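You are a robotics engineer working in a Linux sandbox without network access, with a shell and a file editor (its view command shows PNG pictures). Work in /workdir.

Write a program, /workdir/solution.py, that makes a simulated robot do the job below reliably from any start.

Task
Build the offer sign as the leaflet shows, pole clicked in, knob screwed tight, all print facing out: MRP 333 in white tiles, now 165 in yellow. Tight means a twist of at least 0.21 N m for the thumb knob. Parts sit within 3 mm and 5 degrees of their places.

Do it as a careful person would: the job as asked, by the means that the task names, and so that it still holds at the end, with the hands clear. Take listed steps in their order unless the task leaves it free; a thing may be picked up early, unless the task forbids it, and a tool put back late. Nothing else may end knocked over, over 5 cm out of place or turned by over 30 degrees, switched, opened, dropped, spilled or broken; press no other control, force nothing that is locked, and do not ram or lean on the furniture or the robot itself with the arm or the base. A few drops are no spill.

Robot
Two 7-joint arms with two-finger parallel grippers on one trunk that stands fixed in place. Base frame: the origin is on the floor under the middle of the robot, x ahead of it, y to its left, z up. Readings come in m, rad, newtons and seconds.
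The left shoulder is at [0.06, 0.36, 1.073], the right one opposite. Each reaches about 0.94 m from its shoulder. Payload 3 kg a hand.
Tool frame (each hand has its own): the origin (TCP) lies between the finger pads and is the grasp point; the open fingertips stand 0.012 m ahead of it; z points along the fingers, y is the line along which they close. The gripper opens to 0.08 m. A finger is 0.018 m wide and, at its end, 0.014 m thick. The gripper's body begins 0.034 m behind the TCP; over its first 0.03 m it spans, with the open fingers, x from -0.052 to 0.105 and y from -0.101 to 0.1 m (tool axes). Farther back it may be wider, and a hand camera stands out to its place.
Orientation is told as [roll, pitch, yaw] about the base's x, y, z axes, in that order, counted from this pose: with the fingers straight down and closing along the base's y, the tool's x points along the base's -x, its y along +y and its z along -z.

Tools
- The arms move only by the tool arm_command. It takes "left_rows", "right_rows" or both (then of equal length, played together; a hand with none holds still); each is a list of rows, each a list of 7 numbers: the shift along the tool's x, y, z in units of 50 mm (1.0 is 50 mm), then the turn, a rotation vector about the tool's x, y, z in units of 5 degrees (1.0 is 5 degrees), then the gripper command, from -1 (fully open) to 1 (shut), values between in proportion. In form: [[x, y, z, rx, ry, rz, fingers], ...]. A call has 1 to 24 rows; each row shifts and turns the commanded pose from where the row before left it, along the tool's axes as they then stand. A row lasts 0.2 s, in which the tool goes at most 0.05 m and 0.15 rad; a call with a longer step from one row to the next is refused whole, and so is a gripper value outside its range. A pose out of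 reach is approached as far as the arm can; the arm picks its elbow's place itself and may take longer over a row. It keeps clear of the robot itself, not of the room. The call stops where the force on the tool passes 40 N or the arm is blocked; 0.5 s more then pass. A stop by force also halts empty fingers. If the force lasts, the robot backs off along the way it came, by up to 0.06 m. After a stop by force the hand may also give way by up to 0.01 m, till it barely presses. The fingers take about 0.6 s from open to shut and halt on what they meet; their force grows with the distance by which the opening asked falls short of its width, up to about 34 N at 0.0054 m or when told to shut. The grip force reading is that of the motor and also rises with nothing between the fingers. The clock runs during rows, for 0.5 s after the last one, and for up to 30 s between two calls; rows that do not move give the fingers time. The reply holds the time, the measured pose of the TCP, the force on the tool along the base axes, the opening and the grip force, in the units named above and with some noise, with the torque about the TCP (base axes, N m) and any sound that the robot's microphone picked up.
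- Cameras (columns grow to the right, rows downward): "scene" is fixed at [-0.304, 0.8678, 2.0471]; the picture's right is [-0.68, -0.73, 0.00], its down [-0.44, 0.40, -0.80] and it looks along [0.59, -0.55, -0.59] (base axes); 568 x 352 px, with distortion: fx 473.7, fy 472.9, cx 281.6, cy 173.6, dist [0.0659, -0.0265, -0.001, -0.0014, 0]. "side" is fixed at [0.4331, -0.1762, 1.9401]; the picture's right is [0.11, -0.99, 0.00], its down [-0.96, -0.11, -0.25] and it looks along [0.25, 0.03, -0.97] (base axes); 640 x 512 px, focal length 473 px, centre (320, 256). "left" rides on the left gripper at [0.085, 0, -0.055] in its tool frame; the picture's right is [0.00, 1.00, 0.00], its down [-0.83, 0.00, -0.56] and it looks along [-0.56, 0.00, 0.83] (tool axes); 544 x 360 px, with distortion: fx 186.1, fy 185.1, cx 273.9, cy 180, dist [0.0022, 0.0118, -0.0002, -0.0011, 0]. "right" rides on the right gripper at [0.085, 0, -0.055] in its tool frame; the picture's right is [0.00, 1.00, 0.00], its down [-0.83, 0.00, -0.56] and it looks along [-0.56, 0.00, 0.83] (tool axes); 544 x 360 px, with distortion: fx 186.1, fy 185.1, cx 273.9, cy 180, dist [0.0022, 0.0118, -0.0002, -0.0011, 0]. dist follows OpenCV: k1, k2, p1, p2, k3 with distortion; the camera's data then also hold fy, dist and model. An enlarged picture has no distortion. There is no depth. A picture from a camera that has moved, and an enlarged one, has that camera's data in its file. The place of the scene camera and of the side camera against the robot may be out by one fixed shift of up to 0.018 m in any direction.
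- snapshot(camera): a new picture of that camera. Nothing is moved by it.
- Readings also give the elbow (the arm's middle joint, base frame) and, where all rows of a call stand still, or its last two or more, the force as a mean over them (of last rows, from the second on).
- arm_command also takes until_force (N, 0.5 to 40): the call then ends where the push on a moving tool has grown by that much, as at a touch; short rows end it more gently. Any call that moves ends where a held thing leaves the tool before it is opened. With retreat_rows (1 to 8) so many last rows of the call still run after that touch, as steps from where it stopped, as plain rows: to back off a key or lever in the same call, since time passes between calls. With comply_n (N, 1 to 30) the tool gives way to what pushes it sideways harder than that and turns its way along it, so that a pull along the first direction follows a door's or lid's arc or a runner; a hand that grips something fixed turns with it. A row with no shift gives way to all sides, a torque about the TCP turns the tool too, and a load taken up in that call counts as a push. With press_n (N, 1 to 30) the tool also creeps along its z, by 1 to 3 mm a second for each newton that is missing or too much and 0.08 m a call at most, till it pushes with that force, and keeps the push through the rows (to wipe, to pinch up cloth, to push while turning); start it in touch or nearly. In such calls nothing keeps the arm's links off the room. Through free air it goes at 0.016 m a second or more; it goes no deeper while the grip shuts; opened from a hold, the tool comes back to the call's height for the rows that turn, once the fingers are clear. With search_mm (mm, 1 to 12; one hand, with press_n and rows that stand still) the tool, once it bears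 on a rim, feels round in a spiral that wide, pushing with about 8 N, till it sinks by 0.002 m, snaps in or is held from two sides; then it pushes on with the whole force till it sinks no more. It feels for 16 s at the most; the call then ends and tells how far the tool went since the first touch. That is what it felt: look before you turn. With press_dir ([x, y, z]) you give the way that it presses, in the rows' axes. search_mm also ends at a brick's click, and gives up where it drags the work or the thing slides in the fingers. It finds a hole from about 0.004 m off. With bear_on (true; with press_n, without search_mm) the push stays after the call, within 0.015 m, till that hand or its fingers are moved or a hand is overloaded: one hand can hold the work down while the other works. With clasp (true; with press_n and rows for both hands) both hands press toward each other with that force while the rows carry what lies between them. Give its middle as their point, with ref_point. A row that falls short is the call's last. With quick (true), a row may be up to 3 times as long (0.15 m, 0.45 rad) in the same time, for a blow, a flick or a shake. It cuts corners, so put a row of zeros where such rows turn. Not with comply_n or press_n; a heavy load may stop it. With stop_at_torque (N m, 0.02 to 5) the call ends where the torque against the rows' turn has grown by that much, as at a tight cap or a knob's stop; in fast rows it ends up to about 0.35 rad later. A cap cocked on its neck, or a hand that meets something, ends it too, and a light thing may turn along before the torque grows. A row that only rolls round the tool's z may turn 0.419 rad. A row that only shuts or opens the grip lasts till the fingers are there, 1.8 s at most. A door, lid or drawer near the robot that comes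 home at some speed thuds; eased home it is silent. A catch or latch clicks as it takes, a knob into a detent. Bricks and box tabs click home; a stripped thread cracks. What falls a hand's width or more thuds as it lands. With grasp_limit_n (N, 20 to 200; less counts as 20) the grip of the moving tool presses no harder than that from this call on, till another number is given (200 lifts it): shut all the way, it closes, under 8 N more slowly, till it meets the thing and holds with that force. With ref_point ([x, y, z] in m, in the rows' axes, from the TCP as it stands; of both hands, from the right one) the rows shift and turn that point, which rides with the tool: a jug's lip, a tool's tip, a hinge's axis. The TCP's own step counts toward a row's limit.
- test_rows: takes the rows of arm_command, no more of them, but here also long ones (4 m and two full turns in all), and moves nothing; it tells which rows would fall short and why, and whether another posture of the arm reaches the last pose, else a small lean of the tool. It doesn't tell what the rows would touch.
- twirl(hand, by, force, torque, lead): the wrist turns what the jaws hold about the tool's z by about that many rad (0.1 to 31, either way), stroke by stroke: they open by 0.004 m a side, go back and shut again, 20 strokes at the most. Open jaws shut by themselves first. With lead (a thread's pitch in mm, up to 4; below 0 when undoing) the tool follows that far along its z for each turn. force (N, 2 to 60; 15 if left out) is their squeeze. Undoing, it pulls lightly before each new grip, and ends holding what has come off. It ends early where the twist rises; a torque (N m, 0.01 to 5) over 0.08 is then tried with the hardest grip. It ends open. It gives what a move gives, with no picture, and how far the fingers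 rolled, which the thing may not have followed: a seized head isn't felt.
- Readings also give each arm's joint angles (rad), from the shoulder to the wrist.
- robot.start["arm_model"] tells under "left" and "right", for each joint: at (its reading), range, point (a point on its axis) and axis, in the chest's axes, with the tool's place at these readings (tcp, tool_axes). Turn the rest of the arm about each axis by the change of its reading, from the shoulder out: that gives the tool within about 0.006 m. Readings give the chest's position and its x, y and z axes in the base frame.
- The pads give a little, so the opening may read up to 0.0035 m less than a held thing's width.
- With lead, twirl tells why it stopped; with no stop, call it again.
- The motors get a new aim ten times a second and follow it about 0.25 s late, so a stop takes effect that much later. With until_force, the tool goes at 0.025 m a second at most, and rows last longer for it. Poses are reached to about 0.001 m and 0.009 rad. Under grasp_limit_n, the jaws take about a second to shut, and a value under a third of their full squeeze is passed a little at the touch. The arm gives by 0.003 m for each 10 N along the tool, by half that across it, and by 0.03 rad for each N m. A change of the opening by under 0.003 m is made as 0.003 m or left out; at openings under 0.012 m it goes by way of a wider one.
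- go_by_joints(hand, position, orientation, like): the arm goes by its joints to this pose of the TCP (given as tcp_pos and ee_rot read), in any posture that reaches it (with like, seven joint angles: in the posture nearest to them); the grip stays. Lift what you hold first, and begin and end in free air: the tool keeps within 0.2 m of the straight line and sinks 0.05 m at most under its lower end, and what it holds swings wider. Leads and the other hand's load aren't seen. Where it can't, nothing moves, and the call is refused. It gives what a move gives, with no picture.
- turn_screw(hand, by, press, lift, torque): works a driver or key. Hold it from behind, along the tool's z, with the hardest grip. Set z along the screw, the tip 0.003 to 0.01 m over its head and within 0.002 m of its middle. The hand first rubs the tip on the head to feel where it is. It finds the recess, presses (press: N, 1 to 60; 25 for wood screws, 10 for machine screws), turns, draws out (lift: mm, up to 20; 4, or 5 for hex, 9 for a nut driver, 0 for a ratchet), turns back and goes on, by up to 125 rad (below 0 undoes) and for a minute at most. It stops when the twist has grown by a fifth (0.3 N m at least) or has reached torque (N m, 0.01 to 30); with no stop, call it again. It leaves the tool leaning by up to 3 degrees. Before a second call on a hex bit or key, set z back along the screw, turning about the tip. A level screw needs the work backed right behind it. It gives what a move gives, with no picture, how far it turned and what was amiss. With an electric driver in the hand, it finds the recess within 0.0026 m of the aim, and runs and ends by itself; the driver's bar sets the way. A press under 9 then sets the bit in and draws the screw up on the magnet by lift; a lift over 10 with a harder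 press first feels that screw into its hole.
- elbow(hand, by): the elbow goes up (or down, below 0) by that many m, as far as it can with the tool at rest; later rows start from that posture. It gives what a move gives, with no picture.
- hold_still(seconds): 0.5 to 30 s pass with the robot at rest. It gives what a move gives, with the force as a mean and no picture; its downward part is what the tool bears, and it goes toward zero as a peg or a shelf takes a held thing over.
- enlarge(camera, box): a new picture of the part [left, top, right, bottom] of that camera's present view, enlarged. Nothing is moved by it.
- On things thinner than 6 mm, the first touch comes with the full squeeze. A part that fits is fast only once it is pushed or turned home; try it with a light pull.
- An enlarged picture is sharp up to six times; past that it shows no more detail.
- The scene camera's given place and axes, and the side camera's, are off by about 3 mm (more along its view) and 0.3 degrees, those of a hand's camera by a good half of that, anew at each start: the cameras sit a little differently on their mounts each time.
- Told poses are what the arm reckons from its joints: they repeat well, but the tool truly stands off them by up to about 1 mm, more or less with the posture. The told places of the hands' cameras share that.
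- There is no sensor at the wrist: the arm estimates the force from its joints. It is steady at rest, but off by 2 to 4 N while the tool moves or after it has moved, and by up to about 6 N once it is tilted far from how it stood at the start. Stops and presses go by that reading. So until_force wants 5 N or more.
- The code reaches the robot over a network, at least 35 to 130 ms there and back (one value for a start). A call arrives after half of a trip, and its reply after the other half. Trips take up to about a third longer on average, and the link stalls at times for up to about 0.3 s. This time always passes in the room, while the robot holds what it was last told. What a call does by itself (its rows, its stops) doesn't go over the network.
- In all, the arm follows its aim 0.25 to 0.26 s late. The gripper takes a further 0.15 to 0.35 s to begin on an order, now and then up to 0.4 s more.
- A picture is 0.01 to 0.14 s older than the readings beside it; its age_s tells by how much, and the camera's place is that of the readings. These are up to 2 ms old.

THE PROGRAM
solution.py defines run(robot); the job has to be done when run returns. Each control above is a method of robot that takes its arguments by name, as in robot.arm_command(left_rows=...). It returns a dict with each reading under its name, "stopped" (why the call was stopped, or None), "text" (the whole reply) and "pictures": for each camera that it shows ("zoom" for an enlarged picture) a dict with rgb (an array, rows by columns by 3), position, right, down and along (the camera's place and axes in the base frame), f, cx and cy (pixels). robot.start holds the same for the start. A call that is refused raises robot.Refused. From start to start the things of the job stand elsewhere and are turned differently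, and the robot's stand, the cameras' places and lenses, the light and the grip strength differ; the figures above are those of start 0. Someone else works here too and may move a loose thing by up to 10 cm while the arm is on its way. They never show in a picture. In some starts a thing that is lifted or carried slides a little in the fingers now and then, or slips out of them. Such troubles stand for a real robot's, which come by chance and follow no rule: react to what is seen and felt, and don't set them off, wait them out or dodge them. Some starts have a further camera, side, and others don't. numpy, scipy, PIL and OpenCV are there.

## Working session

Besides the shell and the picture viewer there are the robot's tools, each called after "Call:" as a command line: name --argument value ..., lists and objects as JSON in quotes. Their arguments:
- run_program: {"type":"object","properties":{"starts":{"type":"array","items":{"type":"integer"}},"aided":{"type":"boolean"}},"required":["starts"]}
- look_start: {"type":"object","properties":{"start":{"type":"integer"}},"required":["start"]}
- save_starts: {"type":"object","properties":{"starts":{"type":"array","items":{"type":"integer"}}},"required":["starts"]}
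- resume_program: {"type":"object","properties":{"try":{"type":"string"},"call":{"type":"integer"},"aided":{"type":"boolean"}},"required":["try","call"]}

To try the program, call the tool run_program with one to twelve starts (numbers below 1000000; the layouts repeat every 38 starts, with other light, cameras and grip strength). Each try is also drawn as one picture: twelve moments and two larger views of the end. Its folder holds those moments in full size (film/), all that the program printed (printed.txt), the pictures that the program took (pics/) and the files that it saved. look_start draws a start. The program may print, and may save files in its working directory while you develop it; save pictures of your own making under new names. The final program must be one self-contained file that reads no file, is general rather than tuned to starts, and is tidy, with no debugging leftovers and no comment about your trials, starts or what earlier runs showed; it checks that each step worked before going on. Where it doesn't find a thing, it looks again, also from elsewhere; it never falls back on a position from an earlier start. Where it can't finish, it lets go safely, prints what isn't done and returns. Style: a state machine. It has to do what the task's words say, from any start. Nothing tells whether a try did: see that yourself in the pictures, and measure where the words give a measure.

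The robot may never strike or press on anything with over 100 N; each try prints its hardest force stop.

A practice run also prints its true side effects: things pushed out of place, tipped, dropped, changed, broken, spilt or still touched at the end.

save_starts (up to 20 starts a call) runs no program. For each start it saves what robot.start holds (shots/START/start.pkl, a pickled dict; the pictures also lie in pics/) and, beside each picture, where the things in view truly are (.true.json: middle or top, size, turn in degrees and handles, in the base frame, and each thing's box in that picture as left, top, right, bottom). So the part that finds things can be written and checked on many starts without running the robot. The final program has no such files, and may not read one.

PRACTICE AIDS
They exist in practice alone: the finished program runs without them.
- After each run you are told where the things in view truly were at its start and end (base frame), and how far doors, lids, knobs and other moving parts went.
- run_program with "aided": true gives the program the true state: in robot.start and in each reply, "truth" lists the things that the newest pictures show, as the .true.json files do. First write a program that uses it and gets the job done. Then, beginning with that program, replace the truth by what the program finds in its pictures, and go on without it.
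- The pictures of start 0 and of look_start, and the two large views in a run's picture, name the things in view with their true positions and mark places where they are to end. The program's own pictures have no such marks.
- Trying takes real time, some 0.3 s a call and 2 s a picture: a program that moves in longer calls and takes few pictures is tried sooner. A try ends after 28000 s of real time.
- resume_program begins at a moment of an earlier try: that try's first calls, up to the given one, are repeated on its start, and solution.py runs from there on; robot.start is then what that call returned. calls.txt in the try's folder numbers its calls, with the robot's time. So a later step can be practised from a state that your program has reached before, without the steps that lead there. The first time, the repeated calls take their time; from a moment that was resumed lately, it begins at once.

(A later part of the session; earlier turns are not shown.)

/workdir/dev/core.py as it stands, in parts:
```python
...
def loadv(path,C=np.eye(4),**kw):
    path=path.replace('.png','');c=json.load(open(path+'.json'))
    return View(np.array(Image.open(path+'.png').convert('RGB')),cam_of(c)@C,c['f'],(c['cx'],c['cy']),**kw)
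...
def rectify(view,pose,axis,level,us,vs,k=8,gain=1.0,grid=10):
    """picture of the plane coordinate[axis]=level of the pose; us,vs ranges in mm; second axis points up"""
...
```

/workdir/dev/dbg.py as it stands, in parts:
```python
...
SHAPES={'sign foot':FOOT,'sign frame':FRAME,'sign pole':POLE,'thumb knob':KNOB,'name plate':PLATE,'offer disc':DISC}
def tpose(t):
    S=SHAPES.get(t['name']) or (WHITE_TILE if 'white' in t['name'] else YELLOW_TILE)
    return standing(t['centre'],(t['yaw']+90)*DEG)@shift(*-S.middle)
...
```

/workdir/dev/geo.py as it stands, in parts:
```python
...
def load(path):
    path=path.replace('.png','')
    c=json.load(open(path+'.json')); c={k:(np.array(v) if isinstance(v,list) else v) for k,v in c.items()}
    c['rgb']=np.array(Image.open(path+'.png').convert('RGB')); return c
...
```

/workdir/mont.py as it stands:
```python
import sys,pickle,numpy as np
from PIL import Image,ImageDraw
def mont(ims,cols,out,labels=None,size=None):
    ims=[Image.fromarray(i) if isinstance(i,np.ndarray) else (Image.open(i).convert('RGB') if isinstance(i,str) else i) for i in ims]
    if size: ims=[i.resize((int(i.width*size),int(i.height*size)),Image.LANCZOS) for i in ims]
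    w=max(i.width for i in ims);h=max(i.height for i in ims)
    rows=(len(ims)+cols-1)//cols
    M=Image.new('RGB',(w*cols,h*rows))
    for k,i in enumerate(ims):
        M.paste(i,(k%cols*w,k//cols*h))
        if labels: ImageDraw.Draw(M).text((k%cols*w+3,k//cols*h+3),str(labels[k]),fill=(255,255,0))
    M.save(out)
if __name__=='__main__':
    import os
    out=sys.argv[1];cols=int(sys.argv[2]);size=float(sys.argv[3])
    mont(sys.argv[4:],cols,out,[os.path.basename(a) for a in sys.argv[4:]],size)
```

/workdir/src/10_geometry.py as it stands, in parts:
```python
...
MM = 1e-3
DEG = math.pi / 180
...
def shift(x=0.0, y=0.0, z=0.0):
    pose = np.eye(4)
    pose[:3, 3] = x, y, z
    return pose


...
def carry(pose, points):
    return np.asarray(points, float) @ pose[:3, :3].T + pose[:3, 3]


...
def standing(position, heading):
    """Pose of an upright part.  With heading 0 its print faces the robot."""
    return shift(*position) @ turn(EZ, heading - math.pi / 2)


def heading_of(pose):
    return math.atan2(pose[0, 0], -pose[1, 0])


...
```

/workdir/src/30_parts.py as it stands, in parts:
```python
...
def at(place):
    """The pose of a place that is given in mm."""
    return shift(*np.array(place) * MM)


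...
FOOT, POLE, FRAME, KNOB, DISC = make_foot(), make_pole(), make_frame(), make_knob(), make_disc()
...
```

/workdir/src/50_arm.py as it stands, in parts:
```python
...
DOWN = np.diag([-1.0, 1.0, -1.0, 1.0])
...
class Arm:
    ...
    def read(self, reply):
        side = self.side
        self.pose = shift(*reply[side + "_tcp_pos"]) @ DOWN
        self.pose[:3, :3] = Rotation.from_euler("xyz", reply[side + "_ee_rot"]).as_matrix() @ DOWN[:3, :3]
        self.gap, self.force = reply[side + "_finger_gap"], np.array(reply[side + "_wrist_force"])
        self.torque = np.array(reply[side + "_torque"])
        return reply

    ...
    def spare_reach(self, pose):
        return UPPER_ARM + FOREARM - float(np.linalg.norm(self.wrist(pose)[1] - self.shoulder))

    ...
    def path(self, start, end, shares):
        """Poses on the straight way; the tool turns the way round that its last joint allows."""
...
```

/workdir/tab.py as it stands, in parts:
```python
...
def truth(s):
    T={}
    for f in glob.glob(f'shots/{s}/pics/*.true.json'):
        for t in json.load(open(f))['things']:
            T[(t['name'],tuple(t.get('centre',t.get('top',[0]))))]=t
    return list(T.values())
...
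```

View /workdir/v/a.png

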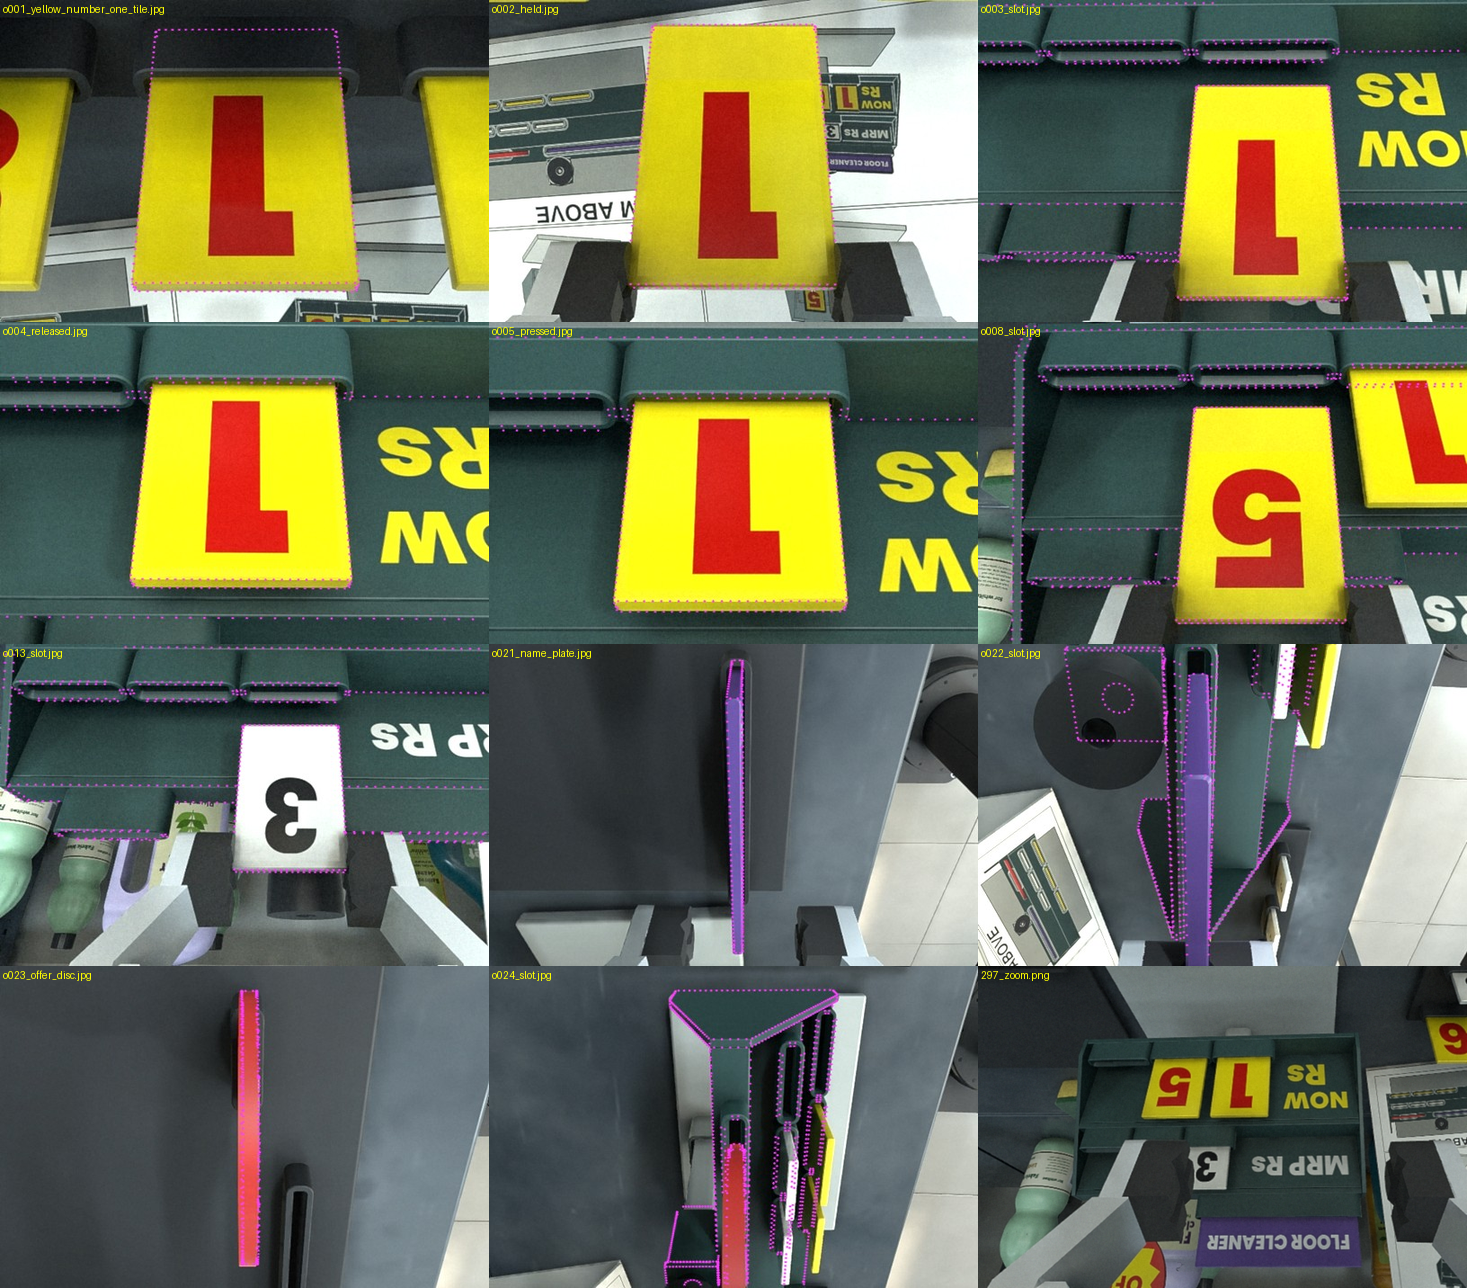

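```bash
cd /workdir && cat dev/core.py && head -30 tab.py && cat > dev/truthworld.py <<'EOF'
import sys,pickle,json,glob; sys.path.insert(0,'/workdir')
exec(open('/workdir/dev/core.py').read())
exec(open('/workdir/dev/dbg.py').read())
def all_truth(s):
    T={}
    for f in glob.glob(f'/workdir/shots/{s}/**/*.true.json',recursive=True):
        d=json.load(open(f)); d=d if isinstance(d,list) else d.get('things',d)
        for t in d: T[(t['name'],str(t['centre']))]=t
    return list(T.values())
class FakeRobot:
    def __init__(s,n): s.start=pickle.load(open(f'/workdir/shots/{n}/start.pkl','rb'))
EOF
python3 - <<'EOF'
exec(open('/workdir/dev/truthworld.py').read())
for s in range(38):
    T=all_truth(s); N={t['name']:t for t in T}
    r=FakeRobot(s); arms=[Arm(r,'left'),Arm(r,'right')]
    miss=[n for n in list(SHAPES)+['number tile holder','sign parts holder'] if n not in N]
    foot=tpose(N['sign foot']); rack=N.get('number tile holder',{}).get('centre',[0,0,0])
    k=foot@at((0,0,12+173.4+18+4))
    out=[]
    for a in arms:
        d=0
        while a.spare_reach(shift(k[0,3]-d,k[1,3],k[2,3])@DOWN)<0.012 and d<.3: d+=0.002
        out.append(d)
    d=min(out); front=carry(foot,FOOT.corners)[:,0].min()-d-(rack[0]-0.112)
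    print(s,'rack',rack[:2],'sock %.3f %.3f h%.0f'%(foot[0,3],foot[1,3],heading_of(foot)/DEG),'drag L%.0f R%.0f'%(out[0]/MM,out[1]/MM),'edge %.0f'%(front/MM),miss,arms[0].shoulder if s<3 else '')
EOF
```

```text
# loads the src modules into one namespace for offline work
import glob,json,pickle,os
from PIL import Image,ImageDraw
for _f in sorted(glob.glob('/workdir/src/*.py')):
    exec(compile(open(_f).read(),_f,'exec'),globals())
np.set_printoptions(precision=2,suppress=True,linewidth=160)
def cam_of(c):
    T=np.eye(4); T[:3,:3]=Rotation.from_matrix(np.array([c['right'],c['down'],c['along']]).T).as_matrix(); T[:3,3]=c['position']; return T
def loadv(path,C=np.eye(4),**kw):
    path=path.replace('.png','');c=json.load(open(path+'.json'))
    return View(np.array(Image.open(path+'.png').convert('RGB')),cam_of(c)@C,c['f'],(c['cx'],c['cy']),**kw)
def overlay(view,items,k=2,gain=1.0):
    im=cv2.resize(np.clip(view.rgb*float(gain),0,255).astype(np.uint8),None,fx=k,fy=k,interpolation=cv2.INTER_CUBIC)
    for shape,pose in items:
        p,t=shape.outline(pose,view.eye); s=view.sees(p,items)
        for u in view.project(p[s])[0]:
            cv2.circle(im,tuple(int(round(((x+0.5)*k-0.5)*16)) for x in u),int(8*k),(255,60,255),-1,cv2.LINE_AA,4)
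    return im
def tool_of(r,h):
    T=np.eye(4); T[:3,:3]=Rotation.from_euler('xyz',r[h+'_ee_rot']).as_matrix()@np.diag([-1.,1,-1]); T[:3,3]=r[h+'_tcp_pos']; return T
def mount_of(start,h):
    d=pickle.load(open(f'/workdir/shots/{start}/start.pkl','rb'))
    return invert(tool_of(d,h))@cam_of(d['pictures'][h])
def rectify(view,pose,axis,level,us,vs,k=8,gain=1.0,grid=10):
    """picture of the plane coordinate[axis]=level of the pose; us,vs ranges in mm; second axis points up"""
    U,V=np.meshgrid(np.arange(us[0],us[1],1/k),np.arange(vs[1],vs[0],-1/k))
    p=np.insert(np.stack([U,V],-1),axis,level,axis=2)*MM
    px=view.project(carry(pose,p))[0].astype(np.float32)
    im=cv2.remap(np.clip(view.rgb*float(gain),0,255).astype(np.uint8),px,None,cv2.INTER_CUBIC)
    if grid:
        for u in range(int(math.ceil(us[0]/grid))*grid,int(us[1]),grid):
            for v in range(int(math.ceil(vs[0]/grid))*grid,int(vs[1]),grid): cv2.circle(im,(int((u-us[0])*k),int((vs[1]-v)*k)),1,(255,0,255),-1)
            cv2.putText(im,str(u),(int((u-us[0])*k)-8,10),0,.35,(255,255,0))
        for v in range(int(math.ceil(vs[0]/grid))*grid,int(vs[1]),grid): cv2.putText(im,str(v),(0,int((vs[1]-v)*k)+3),0,.35,(255,255,0))
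    return im
import json,glob,pickle,os
def truth(s):
    T={}
    for f in glob.glob(f'shots/{s}/pics/*.true.json'):
        for t in json.load(open(f))['things']:
            T[(t['name'],tuple(t.get('centre',t.get('top',[0]))))]=t
    return list(T.values())
if __name__=='__main__':
  for s in range(38):
    if not os.path.exists(f'shots/{s}'): continue
    d=pickle.load(open(f'shots/{s}/start.pkl','rb'))
    T=truth(s)
    print('START',s,len(d['pictures']),d['chest position'][2],end=' ')
    o=[];o2=[]
    for t in sorted(T,key=lambda t:(('tile' in t['name']),t['name'][:5] if 'tile' in t['name'] else t['name'],t.get('centre',[0,0])[1])):
        if 'size' not in t: o2.append(str(t)); continue
        if 'tile' in t['name'] and 'holder' not in t['name']: o.append(t['name'][0]+t['name'].split()[2][:3]+'%.3f,%.3f,%d'%(*t['centre'][:2],t['yaw']))
        else: o2.append('%s %.3f,%.3f,%.3f y%d'%(t['name'].split()[-1],*t['centre'],t['yaw'])+(str(t['size']) if 'holder' in t['name'] else ''))
    print('; '.join(o2))
    print('      ',' '.join(o))
0 rack [0, 0] sock 0.826 -0.115 h-11 drag L172 R46 edge 769 ['number tile holder', 'sign parts holder'] [0.06 0.36 1.07]
1 rack [0, 0] sock 0.801 -0.047 h-1 drag L98 R48 edge 757 ['number tile holder', 'sign parts holder'] [0.06 0.36 1.07]
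2 rack [0.73, 0.335] sock 0.805 0.051 h15 drag L50 R104 edge 9 ['sign parts holder'] [0.06 0.36 1.07]
3 rack [0, 0] sock 0.818 -0.017 h4 drag L98 R80 edge 737 ['number tile holder', 'sign parts holder'] 
4 rack [0.68, 0.335] sock 0.788 0.037 h-4 drag L40 R80 edge 67 ['sign parts holder'] 
5 rack [0, 0] sock 0.782 -0.008 h0 drag L56 R48 edge 739 ['number tile holder'] 
6 rack [0, 0] sock 0.750 0.083 h-13 drag L0 R72 edge 737 ['number tile holder', 'sign parts holder'] 
7 rack [0, 0] sock 0.725 0.036 h7 drag L0 R16 edge 719 ['number tile holder', 'sign parts holder'] 
8 rack [0, 0] sock 0.719 -0.003 h-4 drag L0 R0 edge 718 ['number tile holder'] 
9 rack [0, 0] sock 0.814 -0.111 h7 drag L156 R36 edge 772 ['number tile holder', 'sign parts holder'] 
10 rack [0, 0] sock 0.698 0.082 h-7 drag L0 R20 edge 692 ['number tile holder', 'sign parts holder'] 
11 rack [0.68, 0.185] sock 0.759 -0.113 h-5 drag L104 R0 edge 76 ['sign parts holder'] 
12 rack [0, 0] sock 0.828 0.038 h-1 drag L80 R120 edge 752 ['number tile holder'] 
13 rack [0, 0] sock 0.821 -0.073 h-18 drag L136 R56 edge 746 ['number tile holder', 'sign parts holder'] 
14 rack [0, 0] sock 0.714 0.103 h18 drag L0 R50 edge 695 ['number tile holder'] 
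15 rack [0, 0] sock 0.707 0.050 h14 drag L0 R6 edge 692 ['number tile holder'] 
16 rack [0, 0] sock 0.808 -0.118 h3 drag L156 R28 edge 780 ['number tile holder', 'sign parts holder'] 
17 rack [0, 0] sock 0.758 0.046 h11 drag L6 R56 edge 741 ['number tile holder'] 
18 rack [0, 0] sock 0.711 0.086 h-7 drag L0 R34 edge 705 ['number tile holder'] 
19 rack [0, 0] sock 0.810 0.032 h-2 drag L64 R98 edge 748 ['number tile holder'] 
20 rack [0.73, 0.235] sock 0.814 -0.061 h-10 drag L122 R56 edge 19 ['sign parts holder'] 
21 rack [0, 0] sock 0.712 -0.076 h1 drag L30 R0 edge 716 ['number tile holder'] 
22 rack [0, 0] sock 0.751 0.021 h-1 drag L10 R34 edge 745 ['number tile holder', 'sign parts holder'] 
23 rack [0, 0] sock 0.814 -0.015 h1 drag L92 R76 edge 742 ['number tile holder', 'sign parts holder'] 
24 rack [0, 0] sock 0.646 0.027 h-12 drag L0 R0 edge 634 ['number tile holder', 'sign parts holder'] 
25 rack [0, 0] sock 0.758 0.003 h1 drag L26 R30 edge 736 ['number tile holder'] 
26 rack [0, 0] sock 0.803 -0.074 h1 drag L118 R38 edge 769 ['number tile holder', 'sign parts holder'] 
27 rack [0, 0] sock 0.675 -0.063 h-1 drag L0 R0 edge 679 ['number tile holder', 'sign parts holder'] 
28 rack [0, 0] sock 0.796 -0.003 h5 drag L68 R64 edge 729 ['number tile holder', 'sign parts holder'] 
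29 rack [0, 0] sock 0.799 -0.067 h-1 drag L110 R38 edge 765 ['number tile holder', 'sign parts holder'] 
30 rack [0, 0] sock 0.701 0.096 h14 drag L0 R32 edge 686 ['number tile holder', 'sign parts holder'] 
31 rack [0.68, 0.335] sock 0.765 0.044 h8 drag L14 R60 edge 64 ['sign parts holder'] 
32 rack [0, 0] sock 0.797 0.043 h-4 drag L46 R92 edge 750 ['number tile holder'] 
33 rack [0, 0] sock 0.849 0.074 h-2 drag L84 R164 edge 767 ['number tile holder'] 
34 rack [0, 0] sock 0.682 0.000 h0 drag L0 R0 edge 687 ['number tile holder', 'sign parts holder'] 
35 rack [0, 0] sock 0.815 -0.107 h6 drag L154 R38 edge 773 ['number tile holder', 'sign parts holder'] 
36 rack [0, 0] sock 0.686 -0.051 h1 drag L0 R0 edge 690 ['number tile holder', 'sign parts holder'] 
37 rack [0, 0] sock 0.648 -0.073 h3 drag L0 R0 edge 648 ['number tile holder'] 
```

```bash
cd /workdir; python3 mont.py v/a.png 3 0.85 runs/011_start{0,5,10}/pics/00{2,3,4}_*.png runs/011_start{0,5,10}/pics/00{7,8,9}_*.png; cat dev/e7.py | head -30; ls runs/011_start0/pics | head -50 | tr '\n' ' '
```

```text
def run(robot):
    b=Bot(robot)
    for h in ('left','right'):
        robot.enlarge(camera=h,box=[120,215,240,295]); robot.enlarge(camera=h,box=[304,215,424,295])
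    h='left'
    b.move(h,[0.60,0.30,1.12],ry(-15*D)@R0)
    b.move(h,[0.58,0.335,0.99],ry(-25*D)@R0)
    b.zoom(h,[0.63,0.335,0.91],2); b.zoom(h,[0.602,0.335,0.905],5); b.zoom(h,[0.658,0.335,0.92],5)
    b.move(h,[0.60,0.27,1.0],rz(-50*D)@ry(-10*D)@R0)
    b.zoom(h,[0.63,0.25,0.91],3)
    b.move(h,[0.60,0.4,1.15],R0)
    h='right'
    b.move(h,[0.56,-0.2,1.12],ry(-15*D)@R0)
    b.move(h,[0.56,-0.2,1.02],ry(-25*D)@R0)
    b.zoom(h,[0.595,-0.155,0.91],3.5); b.zoom(h,[0.615,-0.265,0.93],3); b.zoom(h,[0.7,-0.2,0.95],2.5)
    b.move(h,[0.56,-0.26,1.0],ry(-35*D)@R0)
    b.zoom(h,[0.615,-0.265,0.93],2.5)
    b.move(h,[0.60,-0.22,1.1],R0)
    b.move(h,[0.62,-0.25,1.06],rz(60*D)@ry(-10*D)@R0)
    b.zoom(h,[0.61,-0.22,0.92],2);b.zoom(h,[0.71,-0.2,0.94],2)
    b.move(h,[0.72,-0.2,1.1],R0)
    b.zoom(h,[0.7,-0.2,0.95],2); b.zoom(h,[0.68,-0.235,0.9],4.5); b.zoom(h,[0.7,-0.25,0.965],4); b.zoom(h,[0.73,-0.24,1.0],3.5)
    b.move(h,[0.72,-0.2,1.12],rz(90*D)@R0)
    b.zoom(h,[0.71,-0.2,0.95],2.2);b.zoom(h,[0.71,-0.24,0.95],3.5)
000_left.json 000_left.png 000_right.json 000_right.png 000_scene.json 000_scene.png 000_side.json 000_side.png 002_zoom.json 002_zoom.png 003_zoom.json 003_zoom.png 004_zoom.json 004_zoom.png 005_zoom.json 005_zoom.png 006_zoom.json 006_zoom.png 007_zoom.json 007_zoom.png 008_zoom.json 008_zoom.png 009_zoom.json 009_zoom.png 010_zoom.json 010_zoom.png 011_zoom.json 011_zoom.png 
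```

View /workdir/v/a.png

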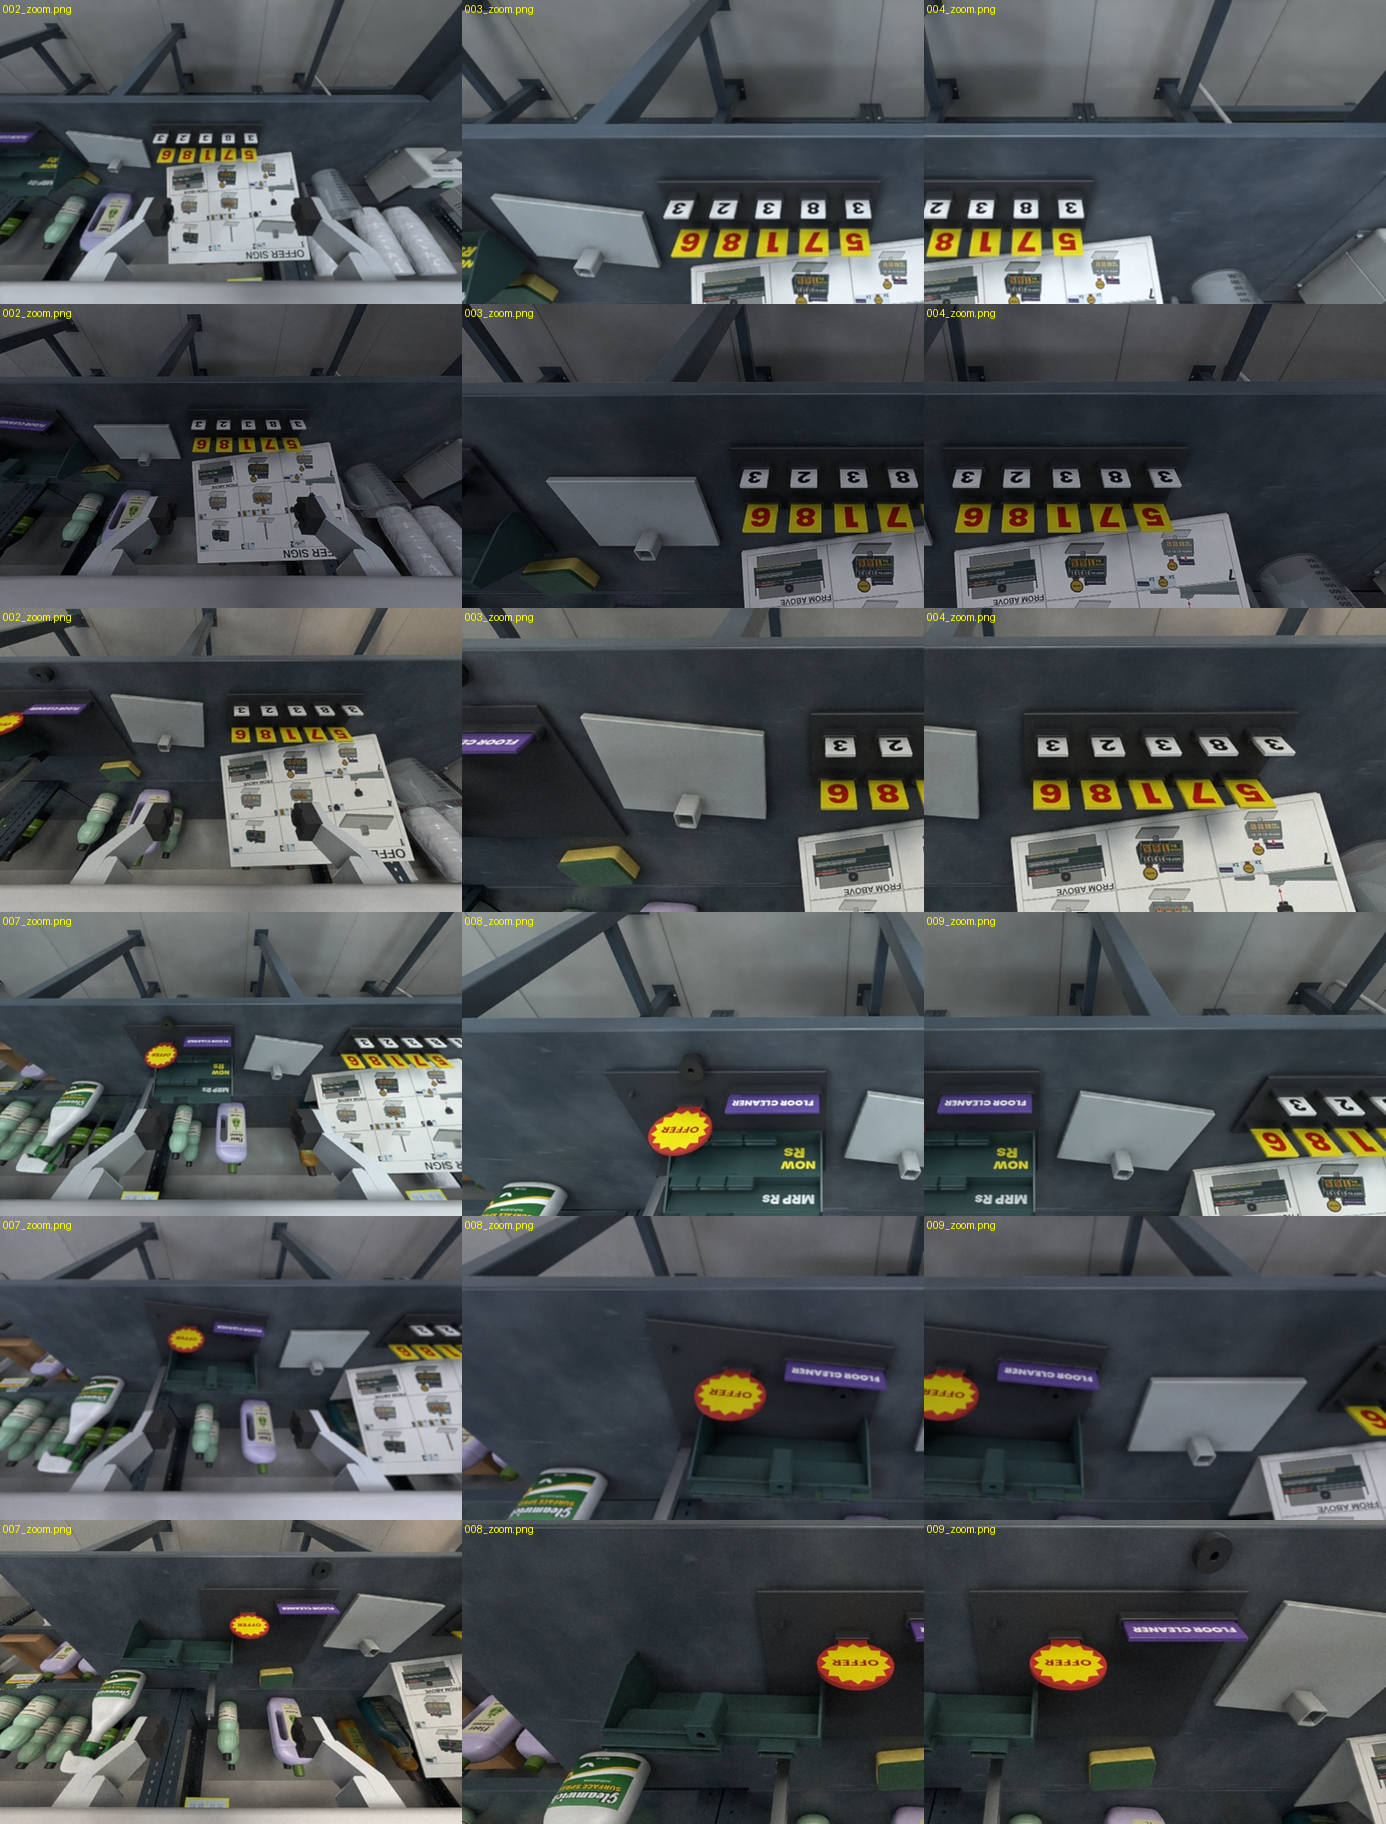

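```bash
cd /workdir && sed -n 1,16p dev/fitframe.py && cat dev/fitfinger.py | head -42 && python3 - <<'EOF'
exec(open('/workdir/dev/core.py').read())
import tab
for s in (0,10):
    T=tab.truth(s)
    print(sorted({(t['name'],str(t.get('centre')),str(t.get('size'))) for t in T if 'tile' not in t['name'] and 'sign' not in t['name']}))
vs=[loadv(f'runs/011_start{s}/pics/002_zoom') for s in (0,6,10)]
racks=[(0.73,0.185),None,None]
ims=[]
for s,v in zip((0,6,10),vs):
    t=[t for t in tab.truth(s) if t['name']=='yellow number one tile'][0]
    P=standing((t['centre'][0]-0.028,t['centre'][1],0.876),0)
    ims.append(rectify(v,P,2,0,(-750,100),(-150,450),k=0.7,gain=1.6,grid=100))
Image.fromarray(np.hstack(ims)).save('v/a.png')
EOF
```

```text
import sys; sys.path.insert(0,'dev'); sys.path.insert(0,'.')
from fitfinger import *
FP=dict(x=8.82,a0=9.43,b0=14.33,zt=9.3,zb=-5.82,f=8.0,xs=9.0,zs=-6.33,f1=17.07,f2=13.06,o0=15.65,o1=24.94)
def calib(start,h,paths):
    M=mount_of(start,h)
    m=fit(fingers(FP,80),np.eye(4),[toolview(p,M) for p in paths],freedoms(M,(3,3,5),(.3,.3,.3)),pivot=M[:3,3],tries=20)
    return invert(M)@invert(m.pose)@M
CAL={'a':calib(0,'right',['runs/011_start0/pics/%03d_zoom'%n for n in(10,11)]),'c':calib(21,'right',P('010',4,5)),'d':calib(22,'right',P('012',3,4)),'l':calib(22,'left',P('012',1,2))}
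def frame(p):
    S=Shape(); W=p['W']; Wi=W-p['wall']
    poly=[(p['yf'],0),(p['yb'],0),(p['yb'],p['zb']),(p['yt1'],p['z3']),(p['yt0'],p['z3']),(p['yf'],p['zf'])]
    S.prism(poly,0,-W,-Wi); S.prism(poly,0,Wi,W)
    for y0,y1,z0,z1 in [(p['yf'],p['r1']+p['t'],p['z1']-p['t'],p['z1']),(p['r1'],p['r1']+p['t'],p['z1'],p['z2']),(p['r1'],p['r2']+p['t'],p['z2']-p['t'],p['z2']),(p['r2'],p['r2']+p['t'],p['z2'],p['z3']),(p['r2'],p['yt1'],p['z3']-p['t'],p['z3'])]:
        S.box((-Wi,Wi),(y0,y1),(z0,z1),edges=False)
    for y,z in [(p['yf'],p['z1']),(p['r1'],p['z1']),(p['r1'],p['z2']),(p['r2'],p['z2']),(p['r2'],p['z3']),(p['yt1'],p['z3']),(p['yt1'],p['z3']-p['t']),(p['r2']+p['t'],p['z2']-p['t']),(p['r1']+p['t'],p['z1']-p['t'])]:
        S.line((-Wi,y,z),(Wi,y,z))
import sys; sys.path.insert(0,'dev'); sys.path.insert(0,'.')
from fitmodels import *
def fingers(p,gap):
    S=Shape(1.5)
    for s in(-1,1):
        def L(a,b,n=None): S.line(*[(x,s*(gap/2+y),z) for x,y,z in(a,b)])
        def LL(a,b,n):
            a,b=[np.array((x,s*(gap/2+y),z)) for x,y,z in(a,b)]
            S._add_edge(a+np.outer((np.arange(n)+1)/(n+1),b-a),unit(b-a))
        x=p['x']
        LL((x,p['a0'],p['zt']),(x,p['a0'],p['zb']),9)
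        LL((x,p['b0'],p['zt']),(x,p['b0'],p['zb']),9)
        LL((x,1,p['zt']),(x,p['b0'],p['zt']),9)
        LL((x,1,p['zb']),(x,p['a0'],p['zb']),5)
        LL((-p['x'],1,p['zb']),(-p['x'],p['f'],p['zb']),5)
        LL((p['xs'],p['f'],p['zs']),(-p['xs'],p['f'],p['zs']),9)
        LL((p['xs'],p['f'],p['zs']),(p['xs'],p['f1'],-20),9)
        LL((-p['xs'],p['f'],p['zs']),(-p['xs'],p['f2'],-16),7)
        LL((p['xs'],p['o0'],p['zs']),(p['xs'],p['o1'],-20),9)
    S.box((-1,1),(-1,1),(-200,-199),edges=False)
    return S
def toolview(path,M):
    v=loadv(path); v.camera=M.copy(); v.eye=M[:3,3]; return v
if __name__=='__main__':
    par=dict(x=8.8,a0=9.5,b0=14.4,zt=9.1,zb=-6,f=8,xs=9,zs=-6.6,f1=17,f2=13,o0=15.6,o1=24.8)
    G=[];NO=np.zeros((6,0))
    for s in range(12):
        for h,ns in(('left',(5,6)),('right',(10,11))):
            M=mount_of(s,h); G.append(dict(views=[toolview(p,M) for p in P(f'011_start{s}/'[:-1]+'/../011_start%d'%s,*ns)] if 0 else [toolview(f'runs/011_start{s}/pics/{n:03d}_zoom.png',M) for n in ns],pose=np.eye(4),cam=f'{s}{h[0]}',dof=NO,args=(80,)))
    M=mount_of(21,'right')
    for g,ns in((80,(4,5)),(50,(7,)),(30,(9,)),(10,(11,))): G.append(dict(views=[toolview(p,M) for p in P('010',*ns)],pose=np.eye(4),cam='21r',dof=NO,args=(g,)))
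    init={}
    for g in G:
        if g['cam'] in init: continue
        M=g['views'][0].camera
        m=fit(fingers(par,80),np.eye(4),g['views'],freedoms(M,(3,3,5),(.3,.3,.3)),pivot=M[:3,3],tries=20)
        init[g['cam']]=invert(M)@invert(m.pose)@M; print(g['cam'],round(m.score,2),end='; ')
    par=bundle(fingers,par,list(par),G,iters=8,blurs=(.6,.5,.4,.35,.3,.25,.2),camsig=(1.5e-3,0.2*DEG),init=init)
    T=np.array(list(bundle.tot.values()))/([MM]*3+[DEG]*3); print(T.mean(0),T.std(0))
    mont([overlay(G[a]['V'][b],[(fingers(par,*G[a]['args']),np.eye(4))],k=1,gain=1.4) for a,b in [(0,0),(5,1),(9,0),(24,0),(26,0),(27,0)]],3,'v/a.png')
[('name plate', '[0.695, -0.305, 0.906]', '[0.11, 0.004, 0.045]'), ('offer disc', '[0.715, -0.415, 0.929]', '[0.072, 0.004, 0.091]'), ('thumb knob', '[0.657, -0.395, 0.888]', '[0.028, 0.028, 0.024]')]
[('name plate', '[0.595, -0.105, 0.906]', '[0.11, 0.004, 0.045]'), ('offer disc', '[0.615, -0.215, 0.929]', '[0.072, 0.004, 0.091]'), ('thumb knob', '[0.536, -0.096, 0.888]', '[0.028, 0.028, 0.024]')]
```

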